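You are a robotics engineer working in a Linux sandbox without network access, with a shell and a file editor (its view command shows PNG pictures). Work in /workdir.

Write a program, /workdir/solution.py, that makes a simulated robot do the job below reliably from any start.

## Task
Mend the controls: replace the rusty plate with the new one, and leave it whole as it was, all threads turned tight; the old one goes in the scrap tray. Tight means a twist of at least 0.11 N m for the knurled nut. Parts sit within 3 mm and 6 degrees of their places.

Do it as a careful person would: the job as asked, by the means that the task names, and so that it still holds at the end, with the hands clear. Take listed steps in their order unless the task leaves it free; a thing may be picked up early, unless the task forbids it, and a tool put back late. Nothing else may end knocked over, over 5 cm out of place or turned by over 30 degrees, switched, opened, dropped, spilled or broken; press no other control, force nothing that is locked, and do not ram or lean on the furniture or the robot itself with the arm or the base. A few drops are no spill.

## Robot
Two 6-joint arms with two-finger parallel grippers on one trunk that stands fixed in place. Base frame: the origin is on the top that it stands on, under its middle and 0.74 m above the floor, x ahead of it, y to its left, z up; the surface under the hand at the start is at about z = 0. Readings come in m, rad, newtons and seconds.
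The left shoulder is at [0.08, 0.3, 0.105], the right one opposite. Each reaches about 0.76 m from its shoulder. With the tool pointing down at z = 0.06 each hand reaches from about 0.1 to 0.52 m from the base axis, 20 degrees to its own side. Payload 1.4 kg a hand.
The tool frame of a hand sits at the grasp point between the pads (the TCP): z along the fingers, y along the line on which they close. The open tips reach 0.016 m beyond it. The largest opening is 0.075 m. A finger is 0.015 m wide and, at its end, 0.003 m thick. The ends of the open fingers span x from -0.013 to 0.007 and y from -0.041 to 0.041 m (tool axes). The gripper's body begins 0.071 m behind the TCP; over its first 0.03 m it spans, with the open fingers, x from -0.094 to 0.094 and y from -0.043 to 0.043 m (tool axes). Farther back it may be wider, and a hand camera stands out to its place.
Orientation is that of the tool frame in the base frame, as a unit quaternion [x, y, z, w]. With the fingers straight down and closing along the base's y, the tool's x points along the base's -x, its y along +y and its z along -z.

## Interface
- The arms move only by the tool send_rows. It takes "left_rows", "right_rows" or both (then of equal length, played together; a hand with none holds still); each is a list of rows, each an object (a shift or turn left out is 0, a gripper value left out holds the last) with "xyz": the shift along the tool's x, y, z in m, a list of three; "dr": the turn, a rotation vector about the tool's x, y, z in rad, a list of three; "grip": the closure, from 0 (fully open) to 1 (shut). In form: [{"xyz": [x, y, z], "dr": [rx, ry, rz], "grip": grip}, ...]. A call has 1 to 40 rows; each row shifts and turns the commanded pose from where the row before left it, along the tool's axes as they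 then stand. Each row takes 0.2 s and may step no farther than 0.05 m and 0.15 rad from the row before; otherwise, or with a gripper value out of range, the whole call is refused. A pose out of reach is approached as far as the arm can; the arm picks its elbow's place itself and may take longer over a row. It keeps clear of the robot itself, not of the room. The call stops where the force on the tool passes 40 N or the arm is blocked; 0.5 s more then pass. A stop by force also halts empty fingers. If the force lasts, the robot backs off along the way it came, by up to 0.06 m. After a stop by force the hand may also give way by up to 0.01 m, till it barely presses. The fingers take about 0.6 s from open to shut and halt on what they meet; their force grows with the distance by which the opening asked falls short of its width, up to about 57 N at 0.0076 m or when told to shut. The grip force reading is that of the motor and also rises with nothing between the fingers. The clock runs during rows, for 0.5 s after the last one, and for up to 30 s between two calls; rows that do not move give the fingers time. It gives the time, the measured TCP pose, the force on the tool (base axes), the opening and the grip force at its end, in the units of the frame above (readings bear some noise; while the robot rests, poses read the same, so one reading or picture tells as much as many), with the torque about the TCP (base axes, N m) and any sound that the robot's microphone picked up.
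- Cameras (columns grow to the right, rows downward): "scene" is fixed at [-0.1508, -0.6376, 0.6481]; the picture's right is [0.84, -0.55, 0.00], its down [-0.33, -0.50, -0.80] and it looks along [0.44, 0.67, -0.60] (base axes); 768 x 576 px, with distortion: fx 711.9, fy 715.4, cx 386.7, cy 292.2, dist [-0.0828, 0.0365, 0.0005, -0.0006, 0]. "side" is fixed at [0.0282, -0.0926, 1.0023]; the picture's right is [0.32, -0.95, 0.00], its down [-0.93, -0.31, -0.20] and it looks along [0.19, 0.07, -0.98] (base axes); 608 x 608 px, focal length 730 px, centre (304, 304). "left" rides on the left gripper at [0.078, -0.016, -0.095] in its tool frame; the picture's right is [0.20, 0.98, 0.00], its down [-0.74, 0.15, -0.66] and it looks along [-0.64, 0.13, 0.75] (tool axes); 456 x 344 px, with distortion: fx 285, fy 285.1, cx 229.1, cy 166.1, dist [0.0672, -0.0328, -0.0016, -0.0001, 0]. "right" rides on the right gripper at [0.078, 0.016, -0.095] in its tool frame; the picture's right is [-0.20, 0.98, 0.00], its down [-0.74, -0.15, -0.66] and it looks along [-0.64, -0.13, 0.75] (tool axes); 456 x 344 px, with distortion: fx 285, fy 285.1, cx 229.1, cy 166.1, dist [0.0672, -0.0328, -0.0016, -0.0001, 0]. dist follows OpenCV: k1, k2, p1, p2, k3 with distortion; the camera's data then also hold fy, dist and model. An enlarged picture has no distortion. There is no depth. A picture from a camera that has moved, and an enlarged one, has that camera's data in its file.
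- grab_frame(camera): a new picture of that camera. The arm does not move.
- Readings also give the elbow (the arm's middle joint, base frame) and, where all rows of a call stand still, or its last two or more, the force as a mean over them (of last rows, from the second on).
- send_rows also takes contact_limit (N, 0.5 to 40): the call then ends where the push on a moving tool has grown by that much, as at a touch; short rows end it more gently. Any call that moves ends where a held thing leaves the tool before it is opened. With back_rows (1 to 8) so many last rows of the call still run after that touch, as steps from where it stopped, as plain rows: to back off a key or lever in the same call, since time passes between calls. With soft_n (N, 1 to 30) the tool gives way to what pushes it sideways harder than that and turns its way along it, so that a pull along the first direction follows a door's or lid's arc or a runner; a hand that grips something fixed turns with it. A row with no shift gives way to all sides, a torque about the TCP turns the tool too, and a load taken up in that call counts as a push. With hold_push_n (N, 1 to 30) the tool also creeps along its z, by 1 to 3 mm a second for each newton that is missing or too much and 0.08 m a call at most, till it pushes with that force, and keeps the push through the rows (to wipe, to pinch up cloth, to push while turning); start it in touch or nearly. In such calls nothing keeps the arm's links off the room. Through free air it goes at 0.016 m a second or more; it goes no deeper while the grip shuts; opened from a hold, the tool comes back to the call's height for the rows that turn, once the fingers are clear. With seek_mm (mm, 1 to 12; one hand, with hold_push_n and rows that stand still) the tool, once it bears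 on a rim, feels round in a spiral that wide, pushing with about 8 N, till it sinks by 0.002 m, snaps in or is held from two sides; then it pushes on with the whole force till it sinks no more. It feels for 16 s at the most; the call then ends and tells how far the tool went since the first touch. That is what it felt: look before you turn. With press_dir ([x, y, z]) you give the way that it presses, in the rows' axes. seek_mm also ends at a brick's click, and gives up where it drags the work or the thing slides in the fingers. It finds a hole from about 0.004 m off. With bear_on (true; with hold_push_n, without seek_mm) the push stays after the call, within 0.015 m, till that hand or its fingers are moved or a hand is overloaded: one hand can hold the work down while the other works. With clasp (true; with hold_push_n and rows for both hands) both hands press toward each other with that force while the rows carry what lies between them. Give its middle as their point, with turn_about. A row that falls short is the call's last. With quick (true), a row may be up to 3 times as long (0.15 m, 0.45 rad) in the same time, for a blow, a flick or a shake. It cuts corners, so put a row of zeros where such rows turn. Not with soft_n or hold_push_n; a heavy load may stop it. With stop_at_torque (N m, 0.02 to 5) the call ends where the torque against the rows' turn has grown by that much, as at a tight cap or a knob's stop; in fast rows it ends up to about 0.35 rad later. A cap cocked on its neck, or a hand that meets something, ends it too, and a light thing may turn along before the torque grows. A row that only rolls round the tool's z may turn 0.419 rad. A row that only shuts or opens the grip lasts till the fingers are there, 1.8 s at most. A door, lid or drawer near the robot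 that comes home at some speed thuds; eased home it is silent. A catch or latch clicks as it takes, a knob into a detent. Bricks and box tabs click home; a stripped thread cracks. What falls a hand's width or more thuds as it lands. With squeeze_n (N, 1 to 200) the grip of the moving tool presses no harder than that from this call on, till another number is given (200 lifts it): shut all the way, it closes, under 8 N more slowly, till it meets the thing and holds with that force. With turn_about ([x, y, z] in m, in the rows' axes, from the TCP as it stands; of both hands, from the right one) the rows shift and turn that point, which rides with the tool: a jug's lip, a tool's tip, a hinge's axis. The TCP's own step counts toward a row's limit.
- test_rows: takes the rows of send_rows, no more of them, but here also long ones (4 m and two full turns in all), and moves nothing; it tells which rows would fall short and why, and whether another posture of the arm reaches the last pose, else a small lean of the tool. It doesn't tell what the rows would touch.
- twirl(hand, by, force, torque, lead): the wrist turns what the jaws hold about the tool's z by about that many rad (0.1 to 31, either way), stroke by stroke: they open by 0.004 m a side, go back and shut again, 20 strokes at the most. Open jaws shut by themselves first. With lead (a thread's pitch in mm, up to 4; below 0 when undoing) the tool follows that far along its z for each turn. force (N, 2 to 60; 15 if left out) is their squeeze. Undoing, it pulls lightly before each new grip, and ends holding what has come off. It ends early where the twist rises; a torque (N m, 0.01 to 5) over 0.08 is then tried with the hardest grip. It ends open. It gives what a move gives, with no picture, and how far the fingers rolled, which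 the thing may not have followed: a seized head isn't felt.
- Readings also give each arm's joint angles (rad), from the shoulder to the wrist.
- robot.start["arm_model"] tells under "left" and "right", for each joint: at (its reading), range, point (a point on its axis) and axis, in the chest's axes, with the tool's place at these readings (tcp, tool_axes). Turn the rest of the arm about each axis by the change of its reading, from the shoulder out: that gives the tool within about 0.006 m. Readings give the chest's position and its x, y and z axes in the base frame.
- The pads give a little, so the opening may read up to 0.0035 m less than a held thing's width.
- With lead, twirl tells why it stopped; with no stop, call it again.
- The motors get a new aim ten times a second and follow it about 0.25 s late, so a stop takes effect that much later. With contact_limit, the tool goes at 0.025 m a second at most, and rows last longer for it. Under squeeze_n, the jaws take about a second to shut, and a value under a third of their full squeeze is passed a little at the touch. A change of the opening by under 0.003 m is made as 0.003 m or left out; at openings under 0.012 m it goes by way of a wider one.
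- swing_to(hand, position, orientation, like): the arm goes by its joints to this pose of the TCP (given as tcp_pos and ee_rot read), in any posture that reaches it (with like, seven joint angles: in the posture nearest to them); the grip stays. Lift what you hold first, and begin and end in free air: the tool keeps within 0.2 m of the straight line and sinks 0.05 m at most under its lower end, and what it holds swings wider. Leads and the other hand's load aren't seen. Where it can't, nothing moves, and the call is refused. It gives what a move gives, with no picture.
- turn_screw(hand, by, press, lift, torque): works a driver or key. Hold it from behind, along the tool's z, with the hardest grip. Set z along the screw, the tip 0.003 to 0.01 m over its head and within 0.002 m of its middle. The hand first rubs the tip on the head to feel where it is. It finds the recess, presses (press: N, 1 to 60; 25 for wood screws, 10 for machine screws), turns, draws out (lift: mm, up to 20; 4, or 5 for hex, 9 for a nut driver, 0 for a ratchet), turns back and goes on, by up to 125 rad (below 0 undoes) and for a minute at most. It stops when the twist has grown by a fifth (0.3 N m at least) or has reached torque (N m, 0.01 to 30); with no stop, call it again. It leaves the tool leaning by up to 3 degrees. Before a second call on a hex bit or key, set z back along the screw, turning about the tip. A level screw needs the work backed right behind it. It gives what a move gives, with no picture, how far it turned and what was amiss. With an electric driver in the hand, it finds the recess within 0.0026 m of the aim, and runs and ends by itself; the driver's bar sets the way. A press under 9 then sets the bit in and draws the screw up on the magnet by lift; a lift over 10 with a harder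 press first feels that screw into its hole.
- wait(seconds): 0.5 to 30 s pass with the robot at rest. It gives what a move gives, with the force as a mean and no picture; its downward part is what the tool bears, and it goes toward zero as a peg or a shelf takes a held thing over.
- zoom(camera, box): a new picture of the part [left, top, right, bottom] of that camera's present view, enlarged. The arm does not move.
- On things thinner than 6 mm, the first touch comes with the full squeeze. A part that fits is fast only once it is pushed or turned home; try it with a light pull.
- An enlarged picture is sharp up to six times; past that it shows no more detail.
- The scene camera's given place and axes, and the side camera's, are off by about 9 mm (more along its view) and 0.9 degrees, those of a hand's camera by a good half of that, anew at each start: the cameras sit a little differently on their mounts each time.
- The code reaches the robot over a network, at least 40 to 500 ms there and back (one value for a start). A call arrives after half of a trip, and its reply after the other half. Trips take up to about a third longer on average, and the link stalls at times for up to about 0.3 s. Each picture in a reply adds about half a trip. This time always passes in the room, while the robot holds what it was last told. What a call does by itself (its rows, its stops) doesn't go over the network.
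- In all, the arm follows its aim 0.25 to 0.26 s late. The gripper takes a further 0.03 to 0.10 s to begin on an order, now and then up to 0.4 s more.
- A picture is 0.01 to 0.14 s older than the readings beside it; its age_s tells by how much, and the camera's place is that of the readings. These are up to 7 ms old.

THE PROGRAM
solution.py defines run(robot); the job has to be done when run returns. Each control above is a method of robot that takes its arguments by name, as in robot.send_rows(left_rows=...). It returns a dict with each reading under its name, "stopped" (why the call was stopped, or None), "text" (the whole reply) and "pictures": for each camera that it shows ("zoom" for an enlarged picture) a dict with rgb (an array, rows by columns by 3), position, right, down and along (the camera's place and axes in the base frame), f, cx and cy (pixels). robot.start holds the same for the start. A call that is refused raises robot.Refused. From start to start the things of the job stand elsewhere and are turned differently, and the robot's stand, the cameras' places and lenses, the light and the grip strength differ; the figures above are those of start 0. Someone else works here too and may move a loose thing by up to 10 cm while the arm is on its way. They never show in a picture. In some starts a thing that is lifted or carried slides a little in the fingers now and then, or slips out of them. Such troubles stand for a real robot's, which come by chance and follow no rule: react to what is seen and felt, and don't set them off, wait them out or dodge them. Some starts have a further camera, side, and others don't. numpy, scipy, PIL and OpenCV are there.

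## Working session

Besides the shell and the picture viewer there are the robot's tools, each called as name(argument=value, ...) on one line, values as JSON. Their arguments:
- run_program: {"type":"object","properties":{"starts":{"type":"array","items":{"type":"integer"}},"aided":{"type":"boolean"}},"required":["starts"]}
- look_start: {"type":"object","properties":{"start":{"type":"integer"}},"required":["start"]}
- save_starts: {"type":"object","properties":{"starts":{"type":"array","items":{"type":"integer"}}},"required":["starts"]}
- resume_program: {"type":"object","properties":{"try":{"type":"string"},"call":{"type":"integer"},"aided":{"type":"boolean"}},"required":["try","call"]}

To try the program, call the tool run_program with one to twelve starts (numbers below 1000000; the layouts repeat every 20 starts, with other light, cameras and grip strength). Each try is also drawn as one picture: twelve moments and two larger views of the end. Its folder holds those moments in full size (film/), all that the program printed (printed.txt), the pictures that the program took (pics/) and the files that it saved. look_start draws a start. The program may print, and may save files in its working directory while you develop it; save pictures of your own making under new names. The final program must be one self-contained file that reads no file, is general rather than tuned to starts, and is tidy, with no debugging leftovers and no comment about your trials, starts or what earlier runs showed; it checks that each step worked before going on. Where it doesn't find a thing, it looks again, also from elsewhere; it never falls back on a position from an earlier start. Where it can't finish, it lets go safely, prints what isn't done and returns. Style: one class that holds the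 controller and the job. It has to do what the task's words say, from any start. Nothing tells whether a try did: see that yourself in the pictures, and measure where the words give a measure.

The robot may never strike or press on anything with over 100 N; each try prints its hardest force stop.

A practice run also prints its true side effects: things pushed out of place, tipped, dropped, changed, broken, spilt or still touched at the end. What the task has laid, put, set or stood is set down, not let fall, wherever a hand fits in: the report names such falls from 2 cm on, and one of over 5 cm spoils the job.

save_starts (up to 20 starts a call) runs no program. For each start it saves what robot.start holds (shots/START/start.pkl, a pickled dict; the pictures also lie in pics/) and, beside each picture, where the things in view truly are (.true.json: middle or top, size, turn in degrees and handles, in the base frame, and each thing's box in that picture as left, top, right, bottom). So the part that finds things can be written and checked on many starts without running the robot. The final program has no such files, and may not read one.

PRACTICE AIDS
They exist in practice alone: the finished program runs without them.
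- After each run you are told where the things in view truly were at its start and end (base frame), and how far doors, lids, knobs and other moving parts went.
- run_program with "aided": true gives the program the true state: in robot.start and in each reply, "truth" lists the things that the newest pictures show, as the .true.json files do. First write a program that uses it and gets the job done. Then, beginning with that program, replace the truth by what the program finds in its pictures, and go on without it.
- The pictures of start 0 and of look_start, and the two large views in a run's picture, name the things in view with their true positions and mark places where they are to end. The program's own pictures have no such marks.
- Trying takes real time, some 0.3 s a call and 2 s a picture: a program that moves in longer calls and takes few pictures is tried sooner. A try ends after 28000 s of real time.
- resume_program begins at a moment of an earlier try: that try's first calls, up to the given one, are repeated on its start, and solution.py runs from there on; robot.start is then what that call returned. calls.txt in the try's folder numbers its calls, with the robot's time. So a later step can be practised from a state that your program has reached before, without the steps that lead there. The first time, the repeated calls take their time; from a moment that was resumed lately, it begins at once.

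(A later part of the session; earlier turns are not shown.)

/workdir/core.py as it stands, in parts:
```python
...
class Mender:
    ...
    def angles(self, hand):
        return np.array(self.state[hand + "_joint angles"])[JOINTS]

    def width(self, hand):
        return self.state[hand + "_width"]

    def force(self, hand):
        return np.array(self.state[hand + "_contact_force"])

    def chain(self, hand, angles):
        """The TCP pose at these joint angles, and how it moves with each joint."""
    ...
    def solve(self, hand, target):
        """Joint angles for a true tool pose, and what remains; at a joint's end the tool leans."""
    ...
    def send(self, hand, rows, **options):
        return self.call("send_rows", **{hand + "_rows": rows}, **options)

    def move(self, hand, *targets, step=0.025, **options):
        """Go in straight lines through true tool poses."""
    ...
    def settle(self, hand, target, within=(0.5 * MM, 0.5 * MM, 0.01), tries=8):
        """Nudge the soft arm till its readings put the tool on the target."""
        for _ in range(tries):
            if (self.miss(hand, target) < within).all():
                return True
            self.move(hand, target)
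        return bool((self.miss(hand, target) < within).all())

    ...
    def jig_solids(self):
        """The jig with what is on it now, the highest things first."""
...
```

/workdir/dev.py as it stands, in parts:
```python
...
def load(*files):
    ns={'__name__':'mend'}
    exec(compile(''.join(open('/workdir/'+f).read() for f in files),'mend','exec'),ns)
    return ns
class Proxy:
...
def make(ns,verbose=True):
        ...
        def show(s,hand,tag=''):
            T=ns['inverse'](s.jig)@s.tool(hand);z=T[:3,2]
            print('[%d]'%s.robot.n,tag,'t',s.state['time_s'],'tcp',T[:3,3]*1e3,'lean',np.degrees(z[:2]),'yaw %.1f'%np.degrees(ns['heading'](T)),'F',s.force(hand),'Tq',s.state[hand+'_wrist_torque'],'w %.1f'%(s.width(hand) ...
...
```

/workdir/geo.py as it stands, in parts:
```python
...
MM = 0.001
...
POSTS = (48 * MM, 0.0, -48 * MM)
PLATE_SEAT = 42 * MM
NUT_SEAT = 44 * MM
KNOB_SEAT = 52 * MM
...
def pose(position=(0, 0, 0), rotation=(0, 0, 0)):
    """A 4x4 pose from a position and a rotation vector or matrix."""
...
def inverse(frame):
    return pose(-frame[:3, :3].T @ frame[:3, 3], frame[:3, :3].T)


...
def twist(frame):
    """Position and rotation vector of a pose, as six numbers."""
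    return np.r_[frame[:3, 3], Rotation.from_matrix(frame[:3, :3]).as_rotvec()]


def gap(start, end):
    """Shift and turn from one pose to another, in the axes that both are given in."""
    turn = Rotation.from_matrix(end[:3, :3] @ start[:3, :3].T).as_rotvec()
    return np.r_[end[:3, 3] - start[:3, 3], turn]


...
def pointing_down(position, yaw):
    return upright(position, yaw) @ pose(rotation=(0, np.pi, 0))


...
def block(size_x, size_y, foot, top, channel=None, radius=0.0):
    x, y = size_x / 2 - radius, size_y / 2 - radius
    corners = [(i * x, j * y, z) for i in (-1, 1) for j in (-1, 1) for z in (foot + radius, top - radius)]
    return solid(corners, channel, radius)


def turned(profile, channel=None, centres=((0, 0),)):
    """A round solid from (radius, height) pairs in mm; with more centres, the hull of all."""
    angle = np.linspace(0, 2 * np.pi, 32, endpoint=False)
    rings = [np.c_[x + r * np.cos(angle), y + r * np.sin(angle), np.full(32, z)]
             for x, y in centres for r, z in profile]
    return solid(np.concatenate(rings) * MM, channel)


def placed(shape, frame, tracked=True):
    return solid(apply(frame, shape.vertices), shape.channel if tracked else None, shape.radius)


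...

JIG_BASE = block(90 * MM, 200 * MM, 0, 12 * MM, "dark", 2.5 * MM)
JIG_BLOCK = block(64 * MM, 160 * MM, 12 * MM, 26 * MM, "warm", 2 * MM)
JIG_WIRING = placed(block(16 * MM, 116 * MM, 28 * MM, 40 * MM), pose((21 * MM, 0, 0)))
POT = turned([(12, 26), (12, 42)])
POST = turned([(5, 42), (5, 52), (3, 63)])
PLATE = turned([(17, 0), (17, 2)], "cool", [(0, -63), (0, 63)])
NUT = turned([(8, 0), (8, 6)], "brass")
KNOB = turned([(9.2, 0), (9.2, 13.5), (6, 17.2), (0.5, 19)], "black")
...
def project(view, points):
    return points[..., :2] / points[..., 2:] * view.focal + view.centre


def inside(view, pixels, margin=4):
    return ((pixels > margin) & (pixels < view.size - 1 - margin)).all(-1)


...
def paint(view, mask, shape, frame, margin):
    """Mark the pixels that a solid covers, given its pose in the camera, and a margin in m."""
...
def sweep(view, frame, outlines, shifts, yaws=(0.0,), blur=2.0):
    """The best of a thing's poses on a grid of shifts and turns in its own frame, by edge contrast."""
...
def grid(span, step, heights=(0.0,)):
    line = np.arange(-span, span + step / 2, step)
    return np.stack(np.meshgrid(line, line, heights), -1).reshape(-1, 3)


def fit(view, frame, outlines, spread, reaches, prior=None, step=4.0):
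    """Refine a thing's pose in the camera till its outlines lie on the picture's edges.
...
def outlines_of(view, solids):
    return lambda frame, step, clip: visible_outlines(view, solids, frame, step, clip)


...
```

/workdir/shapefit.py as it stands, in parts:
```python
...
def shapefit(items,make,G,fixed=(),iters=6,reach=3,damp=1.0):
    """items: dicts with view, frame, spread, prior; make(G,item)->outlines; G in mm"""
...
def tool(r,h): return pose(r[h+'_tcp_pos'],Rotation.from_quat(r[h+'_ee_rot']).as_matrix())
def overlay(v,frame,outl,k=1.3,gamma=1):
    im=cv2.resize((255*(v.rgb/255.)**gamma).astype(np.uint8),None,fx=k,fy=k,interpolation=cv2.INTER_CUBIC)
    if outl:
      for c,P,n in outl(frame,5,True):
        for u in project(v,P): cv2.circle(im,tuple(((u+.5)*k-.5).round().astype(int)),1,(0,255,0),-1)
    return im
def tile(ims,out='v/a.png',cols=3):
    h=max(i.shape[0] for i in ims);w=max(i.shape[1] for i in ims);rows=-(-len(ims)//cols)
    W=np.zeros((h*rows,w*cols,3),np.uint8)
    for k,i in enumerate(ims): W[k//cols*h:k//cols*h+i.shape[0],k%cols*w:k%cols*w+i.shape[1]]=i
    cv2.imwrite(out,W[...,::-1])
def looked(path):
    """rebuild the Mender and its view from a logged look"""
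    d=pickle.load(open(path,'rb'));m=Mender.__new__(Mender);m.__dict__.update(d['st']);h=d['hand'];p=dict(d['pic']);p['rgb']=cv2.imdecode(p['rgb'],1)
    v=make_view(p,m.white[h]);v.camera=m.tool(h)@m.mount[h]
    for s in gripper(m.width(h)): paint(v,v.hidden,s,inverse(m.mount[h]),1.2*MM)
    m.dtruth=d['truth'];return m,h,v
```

View /workdir/v/a.png

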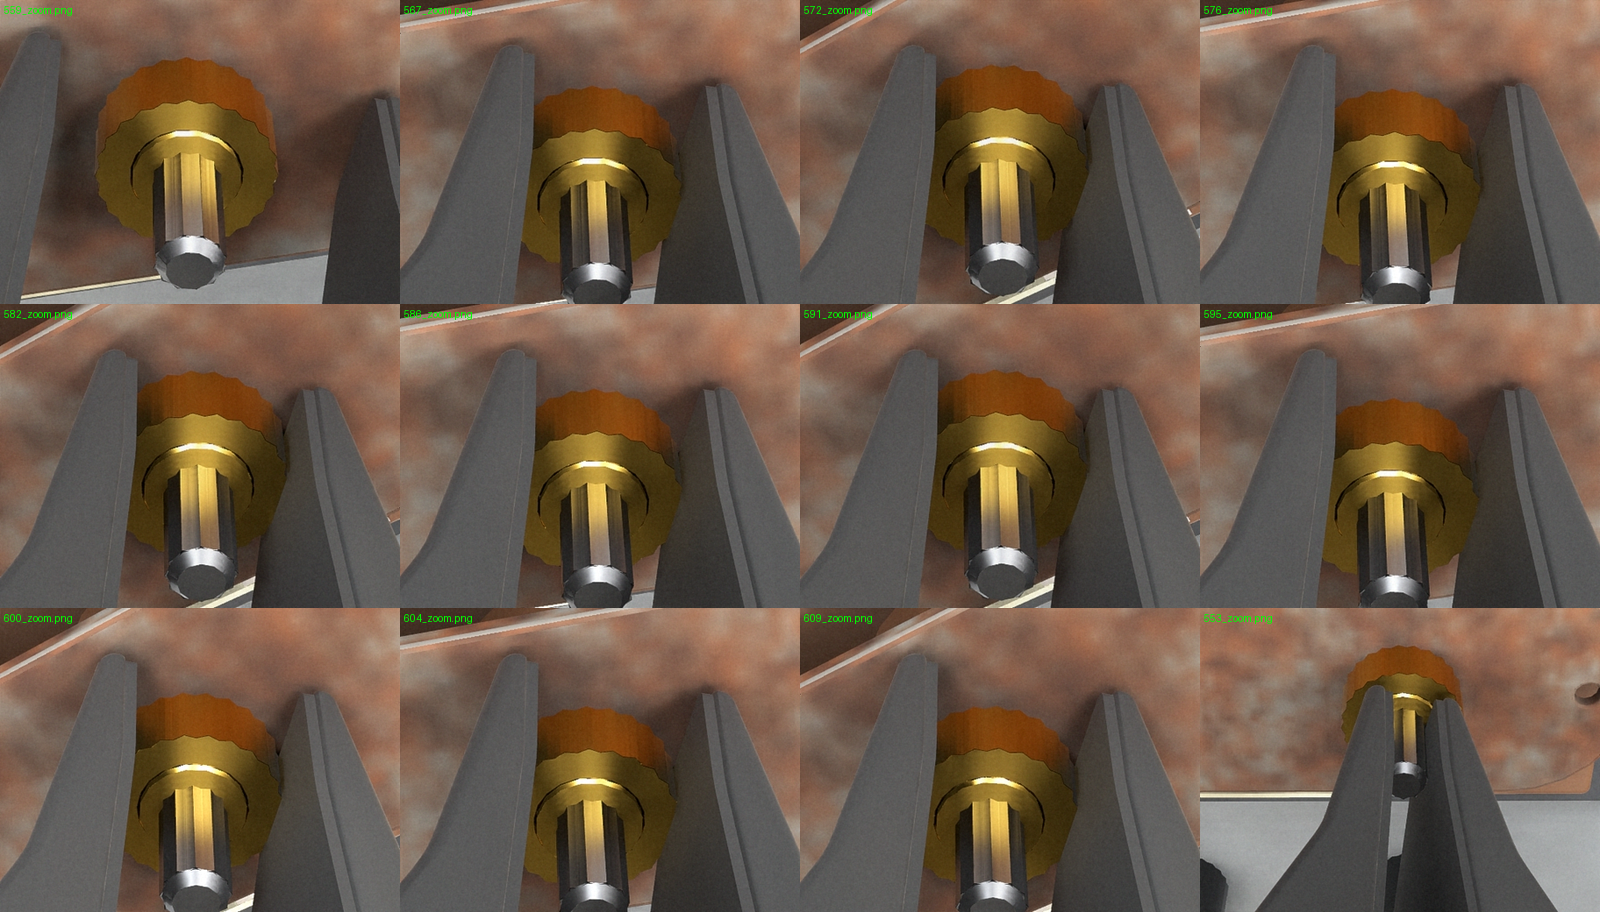

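```bash
cd /workdir && cat > t9.py <<'E'
from shapefit import *
import vis0
def mk(G,d):
    m=d['m'];S=m.jig_solids()[:-2]
    S=S+[block(G['bx']*MM,G['by']*MM,G['h']*MM,G['bt']*MM,'warm',G['br']*MM),block(G['x']*MM,G['y']*MM,0,G['h']*MM,'dark',G['r']*MM)]
    for s in S[:-2]: s.channel=None
    return outlines_of(d['view'],S)
items=[]
for f in sorted(glob.glob('runs/006_start5/lk/*.pkl')+glob.glob('runs/013_start5/lk/*.pkl')):
    m,h,v=looked(f)
    if m.jig is None or v.focal>300: continue
    T=inverse(v.camera)@m.jig;d=dict(m=m,view=v,frame=T,prior=None,spread=[.02]*3+[.1]*3,step=3,key=f,h=h);items.append(d)
for s in (0,5,7,15):
    start,log=pickle.load(open(f'runs/004_start{s}/log.pkl','rb'));print([t for t,r,p in log])
    break
G=dict(x=90,y=200,h=12,r=2.5,bx=64,by=160,bt=26,br=2)
G=shapefit(items,mk,G,fixed=('y',),iters=6,damp=5)
for d in items:
    m=d['m'];T=inverse(d['frame'])@inverse(m.mount[d['h']]);print(d['key'][-20:],'%.2f'%d['found'].share,T[:3,3]*1e3,(inverse(m.jig)@m.tool(d['h']))[:3,3]*1e3,d['found'].sigma[:3]*1e3)
tile([overlay(d['view'],d['frame'],mk(G,d),1.7,0.7) for d in items[:3]+items[-1:]],cols=2)
E
python3 t9.py
```

```text
['left survey open', 'left fingers', 'left fingers', 'left fingers', 'left fingers', 'left fingers', 'left survey', 'left survey', 'left jig', 'left jig', 'left jig', 'left jig', 'left jig', 'left jig', 'left jig', 'left jig', 'left jig', 'left jig', 'left jig', 'left jig', 'left jig', 'left jig', 'left jig', 'left jig', 'left jig', 'left jig', 'right survey open', 'right fingers', 'right fingers', 'right fingers', 'right fingers', 'right fingers', 'right survey', 'right survey', 'right jig', 'right jig', 'right jig', 'right jig', 'right jig', 'right jig', 'right jig', 'right jig', 'right jig', 'right jig', 'right jig',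 'right jig', 'right jig', 'right jig', 'right jig', 'right jig', 'right jig', 'right jig']
share 0.99 min 0.86 med|r| 0.09 {'x': 89.81, 'y': 200.0, 'h': 12.35, 'r': 1.79, 'bx': 64.02, 'by': 159.79, 'bt': 25.95, 'br': 1.83}
share 1.00 min 0.88 med|r| 0.08 {'x': 89.73, 'y': 200.0, 'h': 12.03, 'r': 1.02, 'bx': 63.77, 'by': 159.72, 'bt': 25.47, 'br': 1.08}
share 1.00 min 0.88 med|r| 0.08 {'x': 89.76, 'y': 200.0, 'h': 11.87, 'r': 0.94, 'bx': 63.69, 'by': 159.69, 'bt': 25.33, 'br': 0.94}
6_start5/lk/0015.pkl 1.00 [-24.15  26.57 134.84] [-22.23  29.08 134.06] [0.12 0.14 0.19]
6_start5/lk/0017.pkl 1.00 [-14.96  60.35 121.41] [-13.57  61.17 119.36] [0.16 0.1  0.29]
6_start5/lk/0019.pkl 0.95 [ -8.57  80.74 110.91] [ -4.81  80.86 111.49] [0.14 0.2  0.38]
6_start5/lk/0021.pkl 1.00 [-11.8   35.15 105.85] [-13.51  35.24 105.75] [0.12 0.08 0.23]
6_start5/lk/0025.pkl 0.99 [-2.17 47.62 96.3 ] [-0.13 48.19 94.92] [0.11 0.08 0.21]
6_start5/lk/0027.pkl 0.99 [-0.17 48.52 96.04] [ 0.27 48.52 94.75] [0.11 0.08 0.21]
6_start5/lk/0030.pkl 0.99 [-0.17 48.22 72.46] [-0.18 47.44 71.57] [0.1  0.07 0.16]
6_start5/lk/0033.pkl 0.99 [-0.11 47.99 71.93] [ 0.29 47.81 71.06] [0.09 0.06 0.16]
6_start5/lk/0046.pkl 1.00 [ 1.32 47.04 98.95] [ 1.89 47.74 97.42] [0.11 0.08 0.21]
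6_start5/lk/0056.pkl 1.00 [78.98 52.26 24.44] [79.49 49.24 24.2 ] [1.8  0.24 6.39]
6_start5/lk/0066.pkl 0.99 [79.55 47.8  42.2 ] [78.73 48.93 42.19] [ 2.92 15.44 11.37]
6_start5/lk/0071.pkl 1.00 [-1.72 -0.05 97.1 ] [-0.66  0.43 94.89] [0.13 0.19 0.17]
6_start5/lk/0081.pkl 1.00 [-0.08  2.24 71.61] [-0.68  0.18 70.49] [0.11 0.17 0.13]
6_start5/lk/0084.pkl 1.00 [-0.82 -0.86 72.17] [-0.55 -0.2  71.15] [0.11 0.19 0.12]
6_start5/lk/0088.pkl 1.00 [-1.91 -0.23 71.52] [-0.08 -0.55 70.73] [0.11 0.17 0.12]
6_start5/lk/0093.pkl 1.00 [-0.01 -0.26 72.53] [ 0.23  0.02 71.34] [0.11 0.19 0.13]
6_start5/lk/0096.pkl 1.00 [-0.27  0.17 71.89] [ 0.13  0.16 70.85] [0.11 0.17 0.12]
6_start5/lk/0100.pkl 1.00 [-0.73 -0.05 96.17] [-0.62  1.77 95.55] [0.11 0.18 0.17]
6_start5/lk/0110.pkl 0.99 [78.7   3.76 28.31] [79.31  0.26 25.56] [ 3.92 15.27 12.15]
6_start5/lk/0120.pkl 1.00 [79.4   1.2  46.31] [79.02  1.17 46.72] [1.82 6.65 6.85]
6_start5/lk/0126.pkl 0.98 [ -0.2  -48.18  94.29] [ -0.45 -47.14  93.37] [0.28 0.36 1.07]
6_start5/lk/0128.pkl 1.00 [ -1.16 -49.72  96.52] [ -0.35 -47.7   94.87] [0.28 0.35 1.05]
6_start5/lk/0133.pkl 1.00 [ -2.37 -49.08  72.41] [  0.08 -47.82  71.47] [0.26 0.39 1.02]
6_start5/lk/0137.pkl 1.00 [ -1.06 -49.13  72.24] [  0.12 -48.06  71.02] [0.25 0.36 0.95]
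6_start5/lk/0140.pkl 1.00 [ -0.56 -48.65  71.95] [ -0.41 -47.99  70.89] [0.33 0.65 1.56]
6_start5/lk/0144.pkl 0.88 [ -1.62 -50.17 100.26] [  1.33 -48.2   94.16] [0.35 0.54 1.57]
6_start5/lk/0154.pkl 1.00 [ 80.14 -47.03  26.78] [ 79.86 -48.16  26.49] [1.17 2.44 3.84]
6_start5/lk/0164.pkl 1.00 [ 79.69 -46.9   43.1 ] [ 78.99 -47.97  41.53] [1.2  2.37 4.31]
6_start5/lk/0174.pkl 1.00 [-1.83 48.35 87.91] [-0.57 48.13 85.31] [0.1  0.08 0.19]
6_start5/lk/0179.pkl 0.99 [-0.82 48.55 86.29] [-0.1  48.09 85.16] [0.1  0.07 0.19]
6_start5/lk/0186.pkl 0.99 [-0.61 47.8  61.51] [ 0.45 48.15 60.7 ] [0.09 0.06 0.14]
3_start5/lk/0481.pkl 0.99 [-1.25 44.71 61.04] [-0.44 44.97 59.86] [0.09 0.08 0.19]
3_start5/lk/0488.pkl 1.00 [ 0.17 48.55 61.82] [ 0.01 48.42 61.14] [0.15 0.13 0.56]
3_start5/lk/0495.pkl 1.00 [-0.99 49.48 59.07] [-0.2  49.77 57.72] [0.15 0.13 0.55]
```

View /workdir/v/a.png

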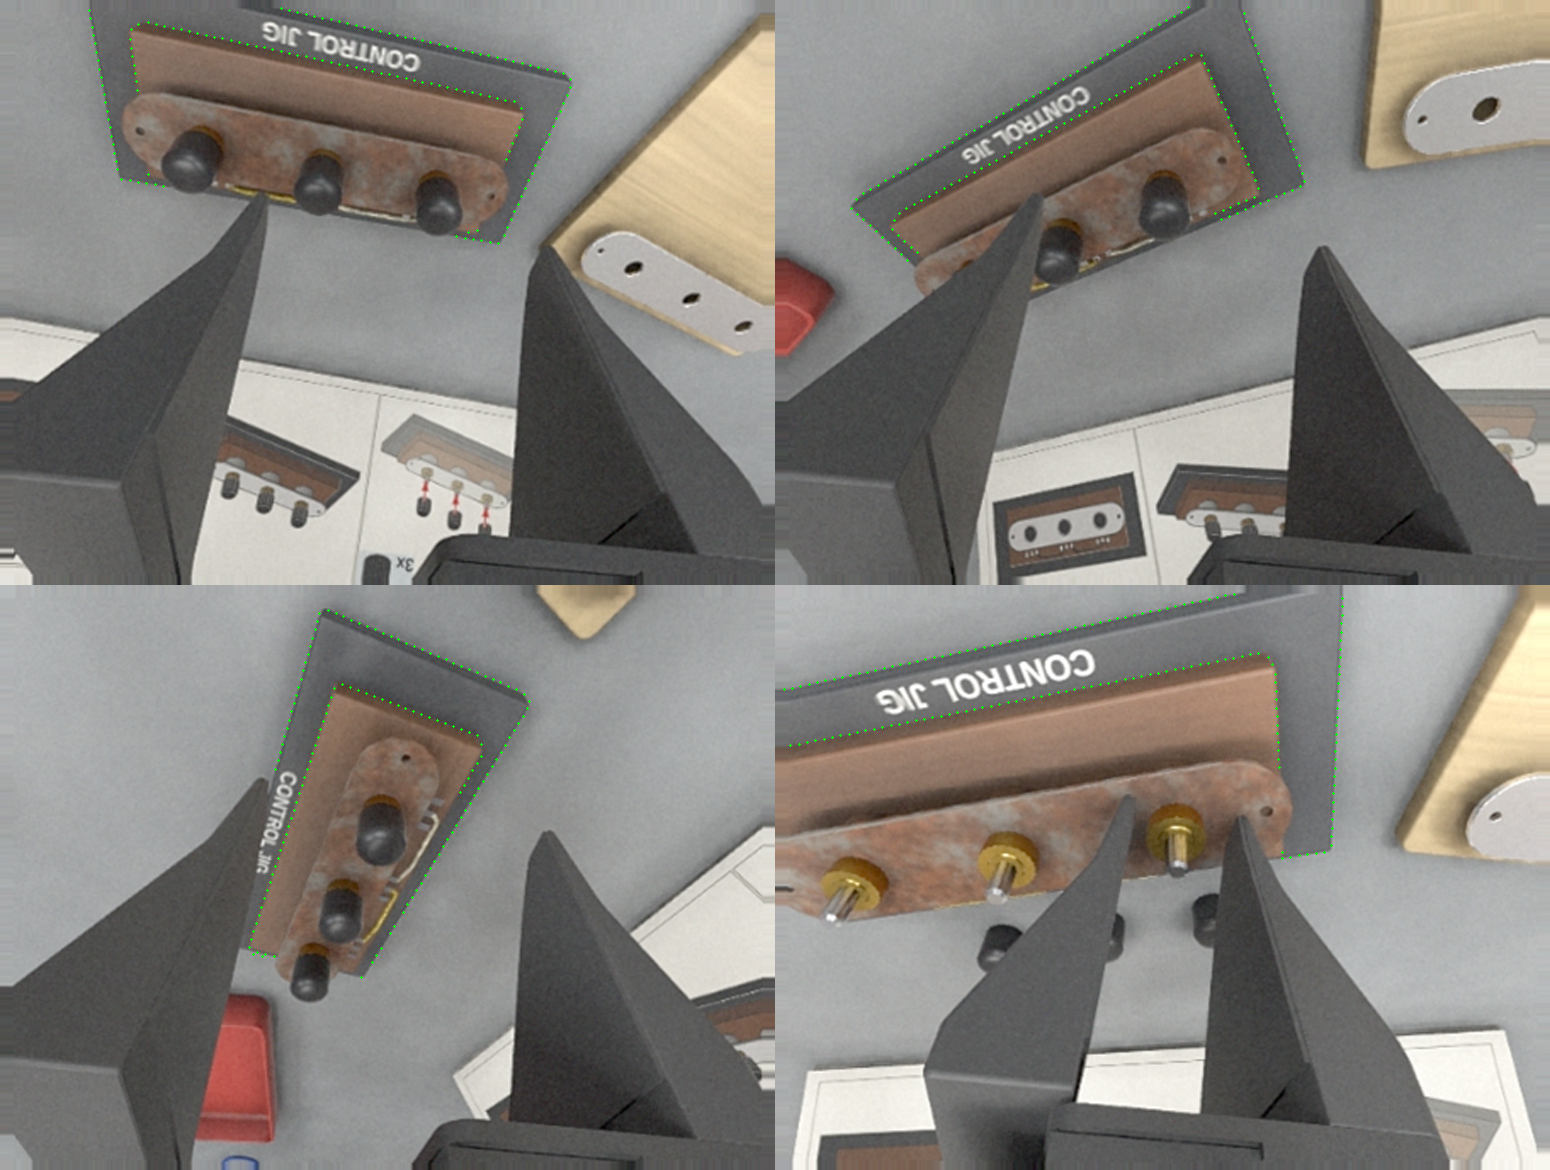

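```bash
cd /workdir && python3 - <<'E'
s=open('geo.py').read()
s=s.replace('block(90 * MM, 200 * MM, 0, 12 * MM, "dark", 2.5 * MM)','block(89.8 * MM, 200 * MM, 0, 11.9 * MM, "dark", MM)')
s=s.replace('block(64 * MM, 160 * MM, 12 * MM, 26 * MM, "warm", 2 * MM)','block(63.7 * MM, 159.7 * MM, 11.9 * MM, 25.4 * MM, "warm", MM)')
open('geo.py','w').write(s)
E
cat > t10.py <<'E'
from shapefit import *
def jigpose(f):
    m,h,v=looked(f)
    S=m.jig_solids()
    for s in S[:-2]: s.channel=None
    return fit(v,inverse(v.camera)@m.jig,outlines_of(v,S),[.02]*3+[.1]*3,(7,5,3,2,2),step=3).frame
R='runs/006_start5/lk/%04d.pkl'
def dome(G): 
    th=np.linspace(0,np.pi/2,9)
    return turned([(G['r0'],G['z0']),(G['r0'],G['zc'])]+[(G['rd']*np.cos(t)**G['p']+1e-3,G['zd']+(G['h']-G['zd'])*np.sin(t)) for t in th],'black')
items=[]
for a,b,y in ((30,31,48),(33,34,48),(93,94,0),(96,97,0)):
    T=jigpose(R%a)@pose((0,y*MM,KNOB_SEAT));m,h,v=looked(R%b);items.append(dict(view=v,frame=T,prior=T,spread=[.0003]*3+[.002]*3,step=4))
for b in (45,57,99,111,143,155):
    m,h,v=looked(R%b);T=inverse(m.mount[h])@pose((0,0,19.8*MM),(0,np.pi,0));items.append(dict(view=v,frame=T,prior=T,spread=[.001,.0005,.001]+[.008]*3,step=4))
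for b in (64,118,162):
    m,h,v=looked(R%b);T=inverse(m.mount[h])@pose((0,0,18*MM),(0,np.pi,0));T=sweep(v,T,outlines_of(v,[KNOB]),grid(.004,.0003));items.append(dict(view=v,frame=T,prior=T,spread=[.003]*3+[.008]*3,step=4))
mk=lambda G,d: outlines_of(d['view'],[dome(G)])
G=dict(r0=9.2,z0=0,zc=13.5,rd=9.2,zd=13.5,h=19,p=1)
for d in items: d['frame']=fit(d['view'],d['frame'],mk(G,d),d['spread'],(14,10,6),d['prior']).frame
G=shapefit(items,mk,G,fixed=('p',),iters=8,damp=5,reach=4)
for d in items: print('%.2f'%d['found'].share,twist(inverse(d['prior'])@d['frame'])[:3]*1e3,np.degrees(twist(inverse(d['prior'])@d['frame'])[3:]),d['found'].sigma[:3]*1e3)
ims=[overlay(d['view'],d['frame'],mk(G,d),1,0.6) for d in (items[0],items[1],items[4],items[5],items[-1])]
items=[]
for fa,fb in ((R%179,R%180),(R%186,R%187),('runs/013_start5/lk/0495.pkl','runs/013_start5/lk/0496.pkl')):
    T=jigpose(fa)@pose((0,48*MM,NUT_SEAT));m,h,v=looked(fb);paint(v,v.hidden,POST,T@pose((0,0,-NUT_SEAT)),0.001);items.append(dict(view=v,frame=T,prior=T,spread=[.0003]*3+[.002]*3,step=4))
for f in sorted(glob.glob('runs/010_start5/lk/*.pkl'))[:4]:
    m,h,v=looked(f)
    T=inverse(m.mount[h])@pose((0,0,16.5*MM),(0,np.pi,0))
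    if not inside(v,project(v,T[:3,3])): continue
    T=sweep(v,T,outlines_of(v,[NUT]),grid(.004,.0003));items.append(dict(view=v,frame=T,prior=T,spread=[.003]*3+[.008]*3,step=4))
mk=lambda G,d: outlines_of(d['view'],[turned([(G['r'],G['z0']),(G['r'],G['z1'])],'brass')])
G=dict(r=7.8,z0=0,z1=6)
for d in items: d['frame']=fit(d['view'],d['frame'],mk(G,d),d['spread'],(14,10,6),d['prior']).frame
G=shapefit(items,mk,G,iters=8,damp=5,reach=4)
for d in items: print('%.2f'%d['found'].share,twist(inverse(d['prior'])@d['frame'])[:3]*1e3,np.degrees(twist(inverse(d['prior'])@d['frame'])[3:]),d['found'].sigma[:3]*1e3)
ims+=[overlay(d['view'],d['frame'],mk(G,d),1,0.6) for d in (items[0],items[2],items[3],items[4])]
tile(ims)
E
python3 t10.py
```

```text
share 0.52 min 0.39 med|r| 0.84 {'r0': 9.21, 'z0': -0.2, 'zc': 13.46, 'rd': 9.16, 'zd': 13.41, 'h': 18.66, 'p': 1.0}
share 0.53 min 0.33 med|r| 0.80 {'r0': 9.31, 'z0': -0.97, 'zc': 13.44, 'rd': 9.78, 'zd': 11.91, 'h': 17.51, 'p': 1.0}
share 0.58 min 0.36 med|r| 0.81 {'r0': 9.3, 'z0': -1.02, 'zc': 13.4, 'rd': 9.94, 'zd': 11.66, 'h': 17.38, 'p': 1.0}
0.41 [-0.06 -0.01  0.01] [ 0. -0.  0.] [0.1  0.07 0.17]
0.75 [-0.19  0.1  -0.14] [ 0. -0. -0.] [0.12 0.08 0.19]
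0.48 [ 0.06  0.01 -0.03] [-0.  0.  0.] [0.1  0.06 0.17]
0.66 [-0.06  0.12 -0.07] [-0. -0.  0.] [0.12 0.08 0.2 ]
0.58 [-0.49 -0.08 -0.04] [-0.    0.01 -0.01] [0.18 0.09 0.29]
0.58 [-0.29 -0.03 -0.28] [-0.01 -0.01  0.  ] [0.26 0.11 0.44]
0.63 [ 0.14  0.02 -0.2 ] [-0.01 -0.01  0.01] [0.18 0.08 0.29]
0.68 [ 0.26 -0.01 -0.37] [-0.   -0.02 -0.02] [0.19 0.09 0.3 ]
0.58 [ 0.27 -0.02 -0.46] [ 0.   -0.01 -0.01] [0.18 0.09 0.28]
0.66 [ 0.2  -0.01 -0.34] [-0.01 -0.02 -0.  ] [0.18 0.09 0.28]
0.39 [ 0.56 -0.18  0.11] [0.01 0.02 0.  ] [0.17 0.08 0.27]
0.36 [ 1.71  0.25 -1.8 ] [ 0.02  0.   -0.01] [0.19 0.08 0.3 ]
0.41 [ 1.71  0.32 -2.02] [-0.05 -0.01  0.01] [0.16 0.07 0.25]
share 0.68 min 0.53 med|r| 0.78 {'r': 7.83, 'z0': -0.6, 'z1': 5.65}
share 0.70 min 0.62 med|r| 0.70 {'r': 7.89, 'z0': -1.4, 'z1': 4.9}
share 0.73 min 0.62 med|r| 0.70 {'r': 7.89, 'z0': -1.39, 'z1': 4.91}
0.82 [ 0.06 -0.04  0.06] [ 0. -0. -0.] [0.11 0.07 0.22]
0.75 [ 0.03 -0.05  0.04] [ 0. -0.  0.] [0.12 0.07 0.2 ]
0.62 [-0.14  0.04 -0.  ] [0. 0. 0.] [0.11 0.02 0.16]
0.92 [ 1.29  0.25 -0.72] [-0.    0.03 -0.  ] [0.3  0.12 0.44]
0.68 [ 1.66  0.63 -1.23] [-0.01  0.04 -0.01] [0.22 0.1  0.32]
0.70 [ 1.16  0.35 -0.6 ] [0.01 0.01 0.01] [0.26 0.11 0.37]
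```

View /workdir/v/a.png

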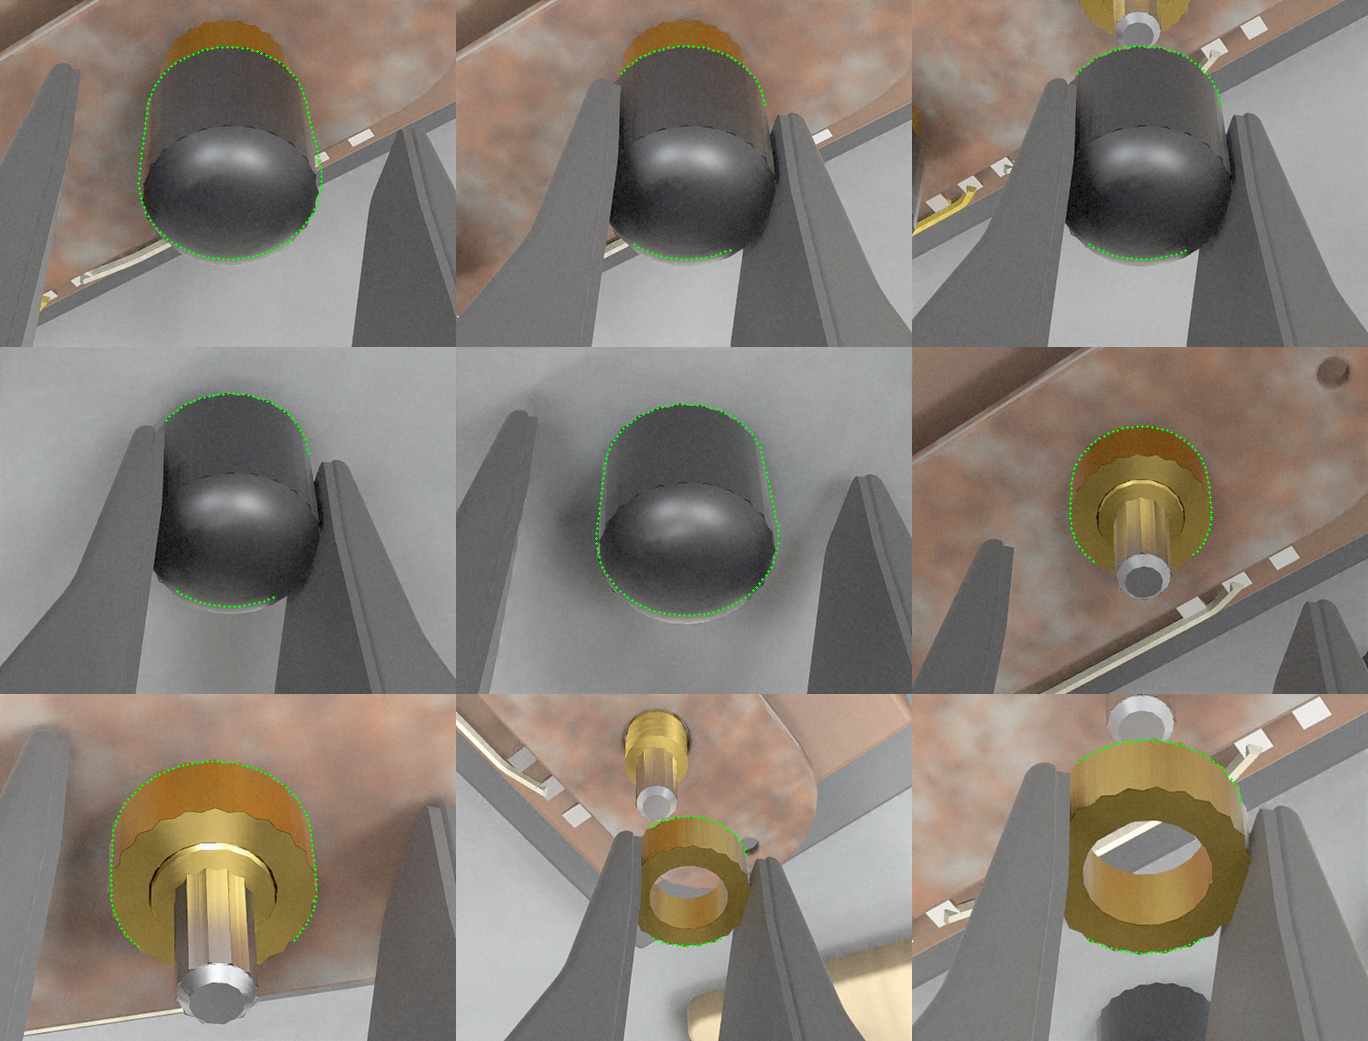

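```bash
cd /workdir && cat > t11.py <<'E'
from shapefit import *
def mk(G,d):
    m=d['m'];S=[]
    th=np.linspace(0,np.pi/2,7)
    for i,y in enumerate(POSTS):
        y=y/48*G['pitch']
        if m.knob_on[i]: S.append(placed(turned([(G['kr'],G['kz']),(G['kr'],G['kz']+13.5)]+[(G['kr']*np.cos(t)+1e-3,G['kz']+13.5+G['kh']*np.sin(t)) for t in th],'black'),pose((G['px']*MM,y,KNOB_SEAT))))
        else: S.append(placed(turned([(3,52),(3,63)]),pose((0,y,0))))
        S.append(placed(turned([(G['nr'],G['nz']),(G['nr'],G['nz']+6)],'brass'),pose((G['px']*MM,y,NUT_SEAT)),not m.knob_on[i] and not(i==0 and '008' in d['key'])))
        S.append(placed(POT,pose((0,y,0))))
    S+=[placed(PLATE,pose((0,0,PLATE_SEAT)),False),JIG_WIRING]
    S=S+[block(G['bx']*MM,G['by']*MM,G['h']*MM,G['bt']*MM,'warm',G['br']*MM),block(G['x']*MM,G['y']*MM,0,G['h']*MM,'dark',G['r']*MM)]
    return outlines_of(d['view'],S)
items=[]
for f in sorted(glob.glob('runs/006_start5/lk/*.pkl')+glob.glob('runs/008_start5/lk/*.pkl')[:20]+glob.glob('runs/013_start5/lk/*.pkl')):
    m,h,v=looked(f)
    if m.jig is None or v.focal>300: continue
    if abs((inverse(m.jig)@m.tool(h))[0,3])>0.04 or (m.width(h)<0.019 and '006' in f): continue
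    T=inverse(v.camera)@m.jig;d=dict(m=m,view=v,frame=T,prior=T,spread=[.004]*3+[.02]*3,step=3,key=f,h=h);items.append(d)
G=dict(x=89.8,y=200,h=11.9,r=1,bx=63.7,by=159.7,bt=25.4,br=1,kr=9.2,kz=0,kh=5,nr=7.8,nz=0,px=0,pitch=48)
G=shapefit(items,mk,G,fixed=('y',),iters=10,damp=2)
for d in items:
    m=d['m'];T=inverse(d['frame'])@inverse(m.mount[d['h']]);print(d['key'][-20:],'%.2f'%d['found'].share,T[:3,3]*1e3,d['found'].sigma[:3]*1e3)
tile([overlay(d['view'],d['frame'],mk(G,d),1.7,0.7) for d in items[:2]+items[-5:-4]+items[-1:]],cols=2)
E
python3 t11.py
```

```text
share 0.95 min 0.64 med|r| 0.14 {'x': 90.05, 'y': 200.0, 'h': 12.05, 'r': 1.35, 'bx': 63.74, 'by': 159.54, 'bt': 25.23, 'br': 0.65, 'kr': 9.14, 'kz': -0.73, 'kh': 6.0, 'nr': 7.87, 'nz': -0.75, 'px': -0.24, 'pitch': 47.92}
share 0.97 min 0.66 med|r| 0.12 {'x': 90.19, 'y': 200.0, 'h': 11.48, 'r': 1.44, 'bx': 63.64, 'by': 159.44, 'bt': 24.59, 'br': 0.47, 'kr': 9.05, 'kz': -1.77, 'kh': 7.08, 'nr': 7.91, 'nz': -1.58, 'px': -0.28, 'pitch': 47.92}
share 0.97 min 0.67 med|r| 0.12 {'x': 90.19, 'y': 200.0, 'h': 11.43, 'r': 1.4, 'bx': 63.63, 'by': 159.44, 'bt': 24.57, 'br': 0.46, 'kr': 9.05, 'kz': -1.8, 'kh': 7.07, 'nr': 7.91, 'nz': -1.61, 'px': -0.29, 'pitch': 47.93}
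6_start5/lk/0015.pkl 0.99 [-24.46  27.37 133.7 ] [0.1  0.07 0.17]
6_start5/lk/0017.pkl 0.99 [-15.08  60.25 120.79] [0.1  0.1  0.22]
6_start5/lk/0019.pkl 0.98 [ -5.22  81.16 112.56] [0.11 0.14 0.24]
6_start5/lk/0021.pkl 0.99 [-12.05  35.01 105.2 ] [0.08 0.08 0.19]
6_start5/lk/0025.pkl 0.98 [-2.5  47.58 95.65] [0.07 0.08 0.15]
6_start5/lk/0027.pkl 0.99 [-0.37 48.33 95.48] [0.07 0.08 0.15]
6_start5/lk/0030.pkl 0.99 [-0.33 48.09 71.91] [0.06 0.06 0.13]
6_start5/lk/0071.pkl 0.99 [-2.2  -0.21 96.33] [0.08 0.08 0.15]
6_start5/lk/0081.pkl 0.99 [-0.11  2.01 70.91] [0.06 0.07 0.11]
6_start5/lk/0084.pkl 0.99 [-0.84 -1.1  71.45] [0.06 0.07 0.11]
6_start5/lk/0088.pkl 0.99 [-1.95 -0.54 70.81] [0.06 0.08 0.11]
6_start5/lk/0093.pkl 0.98 [-0.24 -0.52 71.81] [0.06 0.06 0.11]
6_start5/lk/0126.pkl 0.96 [ -0.09 -46.79  92.99] [0.17 0.12 0.32]
6_start5/lk/0128.pkl 0.96 [ -1.12 -48.24  95.37] [0.17 0.13 0.36]
6_start5/lk/0133.pkl 0.97 [ -2.26 -48.32  71.78] [0.13 0.08 0.2 ]
6_start5/lk/0137.pkl 0.97 [ -0.91 -48.31  71.45] [0.13 0.08 0.2 ]
6_start5/lk/0174.pkl 1.00 [-2.13 48.18 87.35] [0.08 0.07 0.14]
6_start5/lk/0179.pkl 0.99 [-1.05 48.31 85.84] [0.07 0.07 0.14]
6_start5/lk/0186.pkl 0.99 [-0.73 47.67 60.99] [0.06 0.06 0.11]
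8_start5/lk/0206.pkl 0.89 [ 0.61 48.63 61.52] [0.15 0.29 0.7 ]
8_start5/lk/0217.pkl 0.86 [-0.24 47.86 62.9 ] [0.15 0.29 0.74]
8_start5/lk/0223.pkl 0.89 [ 1.82 49.23 62.26] [0.08 0.09 0.19]
8_start5/lk/0227.pkl 0.86 [-0.26 47.83 61.82] [0.15 0.28 0.7 ]
8_start5/lk/0233.pkl 0.88 [ 2.16 47.37 63.96] [0.08 0.09 0.19]
8_start5/lk/0237.pkl 0.90 [-0.82 47.54 62.48] [0.15 0.28 0.73]
8_start5/lk/0247.pkl 0.87 [-0.69 47.68 63.99] [0.15 0.3  0.76]
8_start5/lk/0253.pkl 0.87 [ 1.74 46.03 63.41] [0.08 0.09 0.2 ]
8_start5/lk/0263.pkl 0.86 [ 3.48 47.46 63.54] [0.09 0.09 0.19]
8_start5/lk/0269.pkl 0.85 [ 0.54 48.49 64.05] [0.16 0.27 0.7 ]
8_start5/lk/0275.pkl 0.67 [ 2.87 45.9  74.19] [0.1  0.35 0.3 ]
8_start5/lk/0286.pkl 0.86 [ 4.56 49.64 62.92] [0.09 0.09 0.2 ]
8_start5/lk/0290.pkl 0.89 [-0.61 47.72 65.3 ] [0.15 0.3  0.76]
8_start5/lk/0306.pkl 0.86 [ 0.86 46.14 65.25] [0.08 0.09 0.19]
8_start5/lk/0310.pkl 0.83 [ 0.19 48.23 66.4 ] [0.16 0.3  0.75]
3_start5/lk/0481.pkl 0.99 [-1.41 44.5  60.51] [0.07 0.05 0.12]
3_start5/lk/0488.pkl 0.99 [-0.05 48.43 61.42] [0.07 0.06 0.16]
3_start5/lk/0495.pkl 1.00 [-1.23 49.46 58.68] [0.07 0.05 0.15]
```

```bash
cd /workdir && python3 - <<'E'
s=open('geo.py').read()
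s=s.replace('block(89.8 * MM, 200 * MM, 0, 11.9 * MM, "dark", MM)','block(90.2 * MM, 200 * MM, 1.6 * MM, 13 * MM, "dark", 1.4 * MM)')
s=s.replace('block(63.7 * MM, 159.7 * MM, 11.9 * MM, 25.4 * MM, "warm", MM)','block(63.6 * MM, 159.5 * MM, 13 * MM, 26.2 * MM, "warm", 0.5 * MM)')
open('geo.py','w').write(s)
E
cat > solution.py <<'E'
import sys,time; sys.path.insert(0,'/workdir')
import dev
ns=dev.load('geo.py','core.py');globals().update({k:v for k,v in ns.items() if not k.startswith('__')})
def rows_of(start,ends):
    R=[]
    for e in ends:
        t=twist(inverse(start)@e);R.append({'xyz':t[:3].tolist(),'dr':t[3:].tolist()});start=e
    return R
def run(robot):
    m=dev.make(ns)(robot,'006_start5/ck_nut0.pkl');h='left'
    P=lambda yaw,z: m.jig@pointing_down((0,0.048,z),yaw)
    m.move(h,P(-0.8,0.095));m.settle(h,P(-0.8,0.095),tries=2)
    q0=m.angles(h);fk=lambda q:m.chain(h,q)[0]
    # bands
    cur=q0.copy();out=[]
    for s in (1,-1,1,-1):
        for a in (0.035,0.0):
            new=q0+s*a;m.send(h,rows_of(fk(cur),[fk(cur+(new-cur)*k/4) for k in range(1,5)]));cur=new
        out.append(m.angles(h)-q0);print('after',s,out[-1]*1e3,m.force(h))
    band=(out[2]-out[3])/2;mid=(out[2]+out[3])/2;print('band',band*1e3,'mid',mid*1e3)
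    rng=np.random.default_rng(0)
    B=np.array([.004,.004,.006,.008,.008,.012])
    for name,amps,hold in (('none',[0],1),('A',[2,-1.7,1.4,-1.1,0.8,-0.5,0.25,0],2),('B',[2.5,-2.2,1.9,-1.6,1.3,-1,.7,-.4,0],1),('C',[3,-2.8,2.6,-2.4,2.2,-2,1.8,-1.6,1.4,-1.2,1,-.8,.6,-.4,0],1)):
        E=[];t0=time.time();s0=m.state['time_s']
        for k in range(5):
            new=q0+rng.normal(size=6)*0.006
            m.send(h,rows_of(fk(cur),[fk(new+a*B) for a in amps for _ in range(hold)]));cur=new
            E.append(gap(fk(new+mid),fk(m.angles(h))))
        E=np.array(E);print(name,'mean',E.mean(0)*1e3,'sd',E.std(0)*1e3,'real',time.time()-t0,'sim',m.state['time_s']-s0)
    # stroke speeds
    for step,o in ((0.13,{}),(0.25,{'quick':True}),(0.4,{'quick':True})):
        Q=lambda a: fk(m.solve(h,P(a,0.095))[0])
        m.move(h,P(-0.8,0.095));m.move(h,P(0.7,0.095));m.settle(h,P(0.7,0.095),tries=2);t0=time.time();s0=m.state['time_s']
        for a,b in ((0.7,-2.3),(-2.3,0.7),(0.7,-0.8),(-0.8,0.7)):
            n=int(np.ceil(abs(a-b)/step));m.send(h,rows_of(Q(a),[Q(a+(b-a)*k/n) for k in range(1,n+1)]),**o);m.show(h,'step %.2f'%step)
        print('real',time.time()-t0,'sim',m.state['time_s']-s0)
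E
```

```text
(no output)
```

resume_program(try="006_start5", call=187)

```text
start 5: the program ran to its end; ended at 325 s after 55 calls; force stops 0; side effects: none; picture: runs/014_start5/film.png
truly, at the start (base frame, m): new plate middle [0.337, 0.251, 0.02], turned -108.0 degrees; knurled nut middle [0.282, 0.078, 0.047], turned -90.0 degrees; dome knob middle [0.282, 0.078, 0.062], turned -90.0 degrees; knurled nut middle [0.282, 0.03, 0.047], turned -90.0 degrees; dome knob middle [0.282, 0.03, 0.062], turned -90.0 degrees; knurled nut middle [0.282, -0.018, 0.047], turned -90.0 degrees; dome knob middle [0.282, -0.018, 0.062], turned -90.0 degrees; rusty plate middle [0.282, 0.03, 0.043], turned -90.0 degrees; scrap tray top [0.255, -0.243, 0.004], turned -75.0 degrees; control parts board middle [0.291, 0.265, 0.01], turned -108.0 degrees; scrap tray middle [0.255, -0.243, 0.014], turned -75.0 degrees; yellow patch lead middle [0.403, -0.516, 0.003]; blue patch lead middle [0.321, -0.516, 0.003]; red patch lead middle [0.239, -0.517, 0.003]; control jig middle [0.282, 0.03, 0.032], turned -90.0 degrees; control leaflet middle [0.565, 0.017, 0.133], turned -95.0 degrees
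truly, at the end (base frame, m): new plate middle [0.337, 0.251, 0.02], turned -108.0 degrees; knurled nut middle [0.282, 0.078, 0.047], turned -90.0 degrees; dome knob middle [0.361, 0.082, 0.009], turned -90.0 degrees; knurled nut middle [0.282, 0.03, 0.047], turned -90.0 degrees; dome knob middle [0.362, 0.033, 0.009], turned -90.0 degrees; knurled nut middle [0.282, -0.018, 0.047], turned -90.0 degrees; dome knob middle [0.362, -0.016, 0.009], turned -90.0 degrees; rusty plate middle [0.282, 0.03, 0.043], turned -90.0 degrees; scrap tray top [0.255, -0.243, 0.004], turned -75.0 degrees; control jig middle [0.282, 0.03, 0.032], turned -90.0 degrees; scrap tray middle [0.255, -0.243, 0.014], turned -75.0 degrees; red patch lead middle [0.239, -0.517, 0.003]; control parts board middle [0.291, 0.265, 0.01], turned -108.0 degrees; blue patch lead middle [0.321, -0.516, 0.003]; yellow patch lead middle [0.403, -0.516, 0.003]; blue plug middle [0.301, -0.6, 0.006], turned 125.0 degrees
resumed 189.8 190.6
after 1 [ 7. 10. -2. 13.  7.  9.] [-3.3  1.7 -3.8]
after -1 [ 0. -7. -9.  2. -2.  4.] [ 2.1 -0.9  2. ]
after 1 [ 8.  3.  5. 11.  8. 13.] [-1.2 -0.2 -0.9]
after -1 [-4. -5. -7.  0. -4. -3.] [-1.5  0.8  1. ]
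band [6.  4.  6.  5.5 6.  8. ] mid [ 2.  -1.  -1.   5.5  2.   5. ]
none mean [-0.19  0.09  0.17 -1.86  1.17  2.05] sd [1.54 1.09 1.09 5.57 7.22 1.68] real 3.5875778198242188 sim 5.300000000000011
A mean [ 0.5  -0.42  0.36 -1.16 -0.99  1.66] sd [0.87 0.44 0.34 0.71 1.66 1.03] real 10.260076761245728 sim 20.099999999999994
B mean [ 0.06 -0.2   0.61 -2.82  0.09  0.31] sd [0.51 0.46 0.52 1.99 1.19 1.42] real 6.985100507736206 sim 13.099999999999994
C mean [ 1.11 -0.07  0.14 -2.16 -1.11 -2.18] sd [0.55 0.67 0.94 0.9  1.12 1.26] real 9.44612431526184 sim 19.30000000000001
[223] step 0.13 t 276.9 tcp [ 1.12 50.84 95.71] lean [-0.12 -0.14] yaw -130.9 F [ 4.6 -5.2  1.7] Tq [0.08, 0.06, 0.01] w 28.8 0.1
[224] step 0.13 t 282.6 tcp [ 2.29 49.38 96.74] lean [-0.09  0.08] yaw 39.9 F [ 1.5 -1.9  0.4] Tq [-0.07, -0.01, -0.09] w 28.8 0.2
[225] step 0.13 t 285.8 tcp [ 0.01 51.54 97.06] lean [ 0.25 -0.16] yaw -45.0 F [-2.   1.2 -1.5] Tq [0.0, 0.01, 0.06] w 28.8 0.0
[226] step 0.13 t 289.1 tcp [ 0.14 50.1  96.21] lean [ 0.09 -0.1 ] yaw 40.1 F [ 4.7 -3.4  2.2] Tq [0.07, 0.02, -0.09] w 28.8 0.1
real 9.904745101928711 sim 18.0
[231] step 0.25 t 300.9 tcp [-0.61 50.24 94.74] lean [-0.11  0.35] yaw -131.1 F [ 2.8 -3.5  1.3] Tq [0.04, 0.03, 0.09] w 28.8 0.1
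[232] step 0.25 t 304.2 tcp [-1.47 48.74 95.32] lean [-0.21  0.02] yaw 39.8 F [1.2 0.4 0.6] Tq [0.01, -0.05, -0.07] w 28.8 0.0
[233] step 0.25 t 306.5 tcp [ 0.51 50.98 95.45] lean [ 0.19 -0.01] yaw -45.1 F [ 4.4 -4.   1.7] Tq [-0.02, 0.03, 0.04] w 28.8 0.0
[234] step 0.25 t 308.5 tcp [-2.4  49.53 94.84] lean [-0.06  0.32] yaw 39.6 F [ 3.3 -2.6  1.1] Tq [-0.05, 0.01, -0.06] w 28.8 0.0
real 7.188974142074585 sim 10.899999999999977
[239] step 0.40 t 319.4 tcp [ 3.42 50.   96.34] lean [0.05 0.07] yaw -131.0 F [-0.9  0.3  0.7] Tq [-0.01, -0.02, 0.05] w 28.8 0.1
[240] step 0.40 t 321.8 tcp [ 3.14 49.94 96.27] lean [-0.05 -0.01] yaw 40.0 F [ 3.3 -2.4  1.5] Tq [0.06, 0.04, -0.07] w 28.8 0.0
[241] step 0.40 t 323.4 tcp [ 1.83 50.29 97.53] lean [ 0.4 -0.1] yaw -44.9 F [ 1.8 -1.3  0.5] Tq [-0.05, 0.02, 0.07] w 28.8 0.0
[242] step 0.40 t 325.1 tcp [ 1.25 48.26 96.28] lean [-0.05 -0.03] yaw 40.0 F [-4.   2.1 -1.9] Tq [-0.01, -0.08, -0.07] w 28.8 0.0
real 5.400205612182617 sim 8.200000000000045
```

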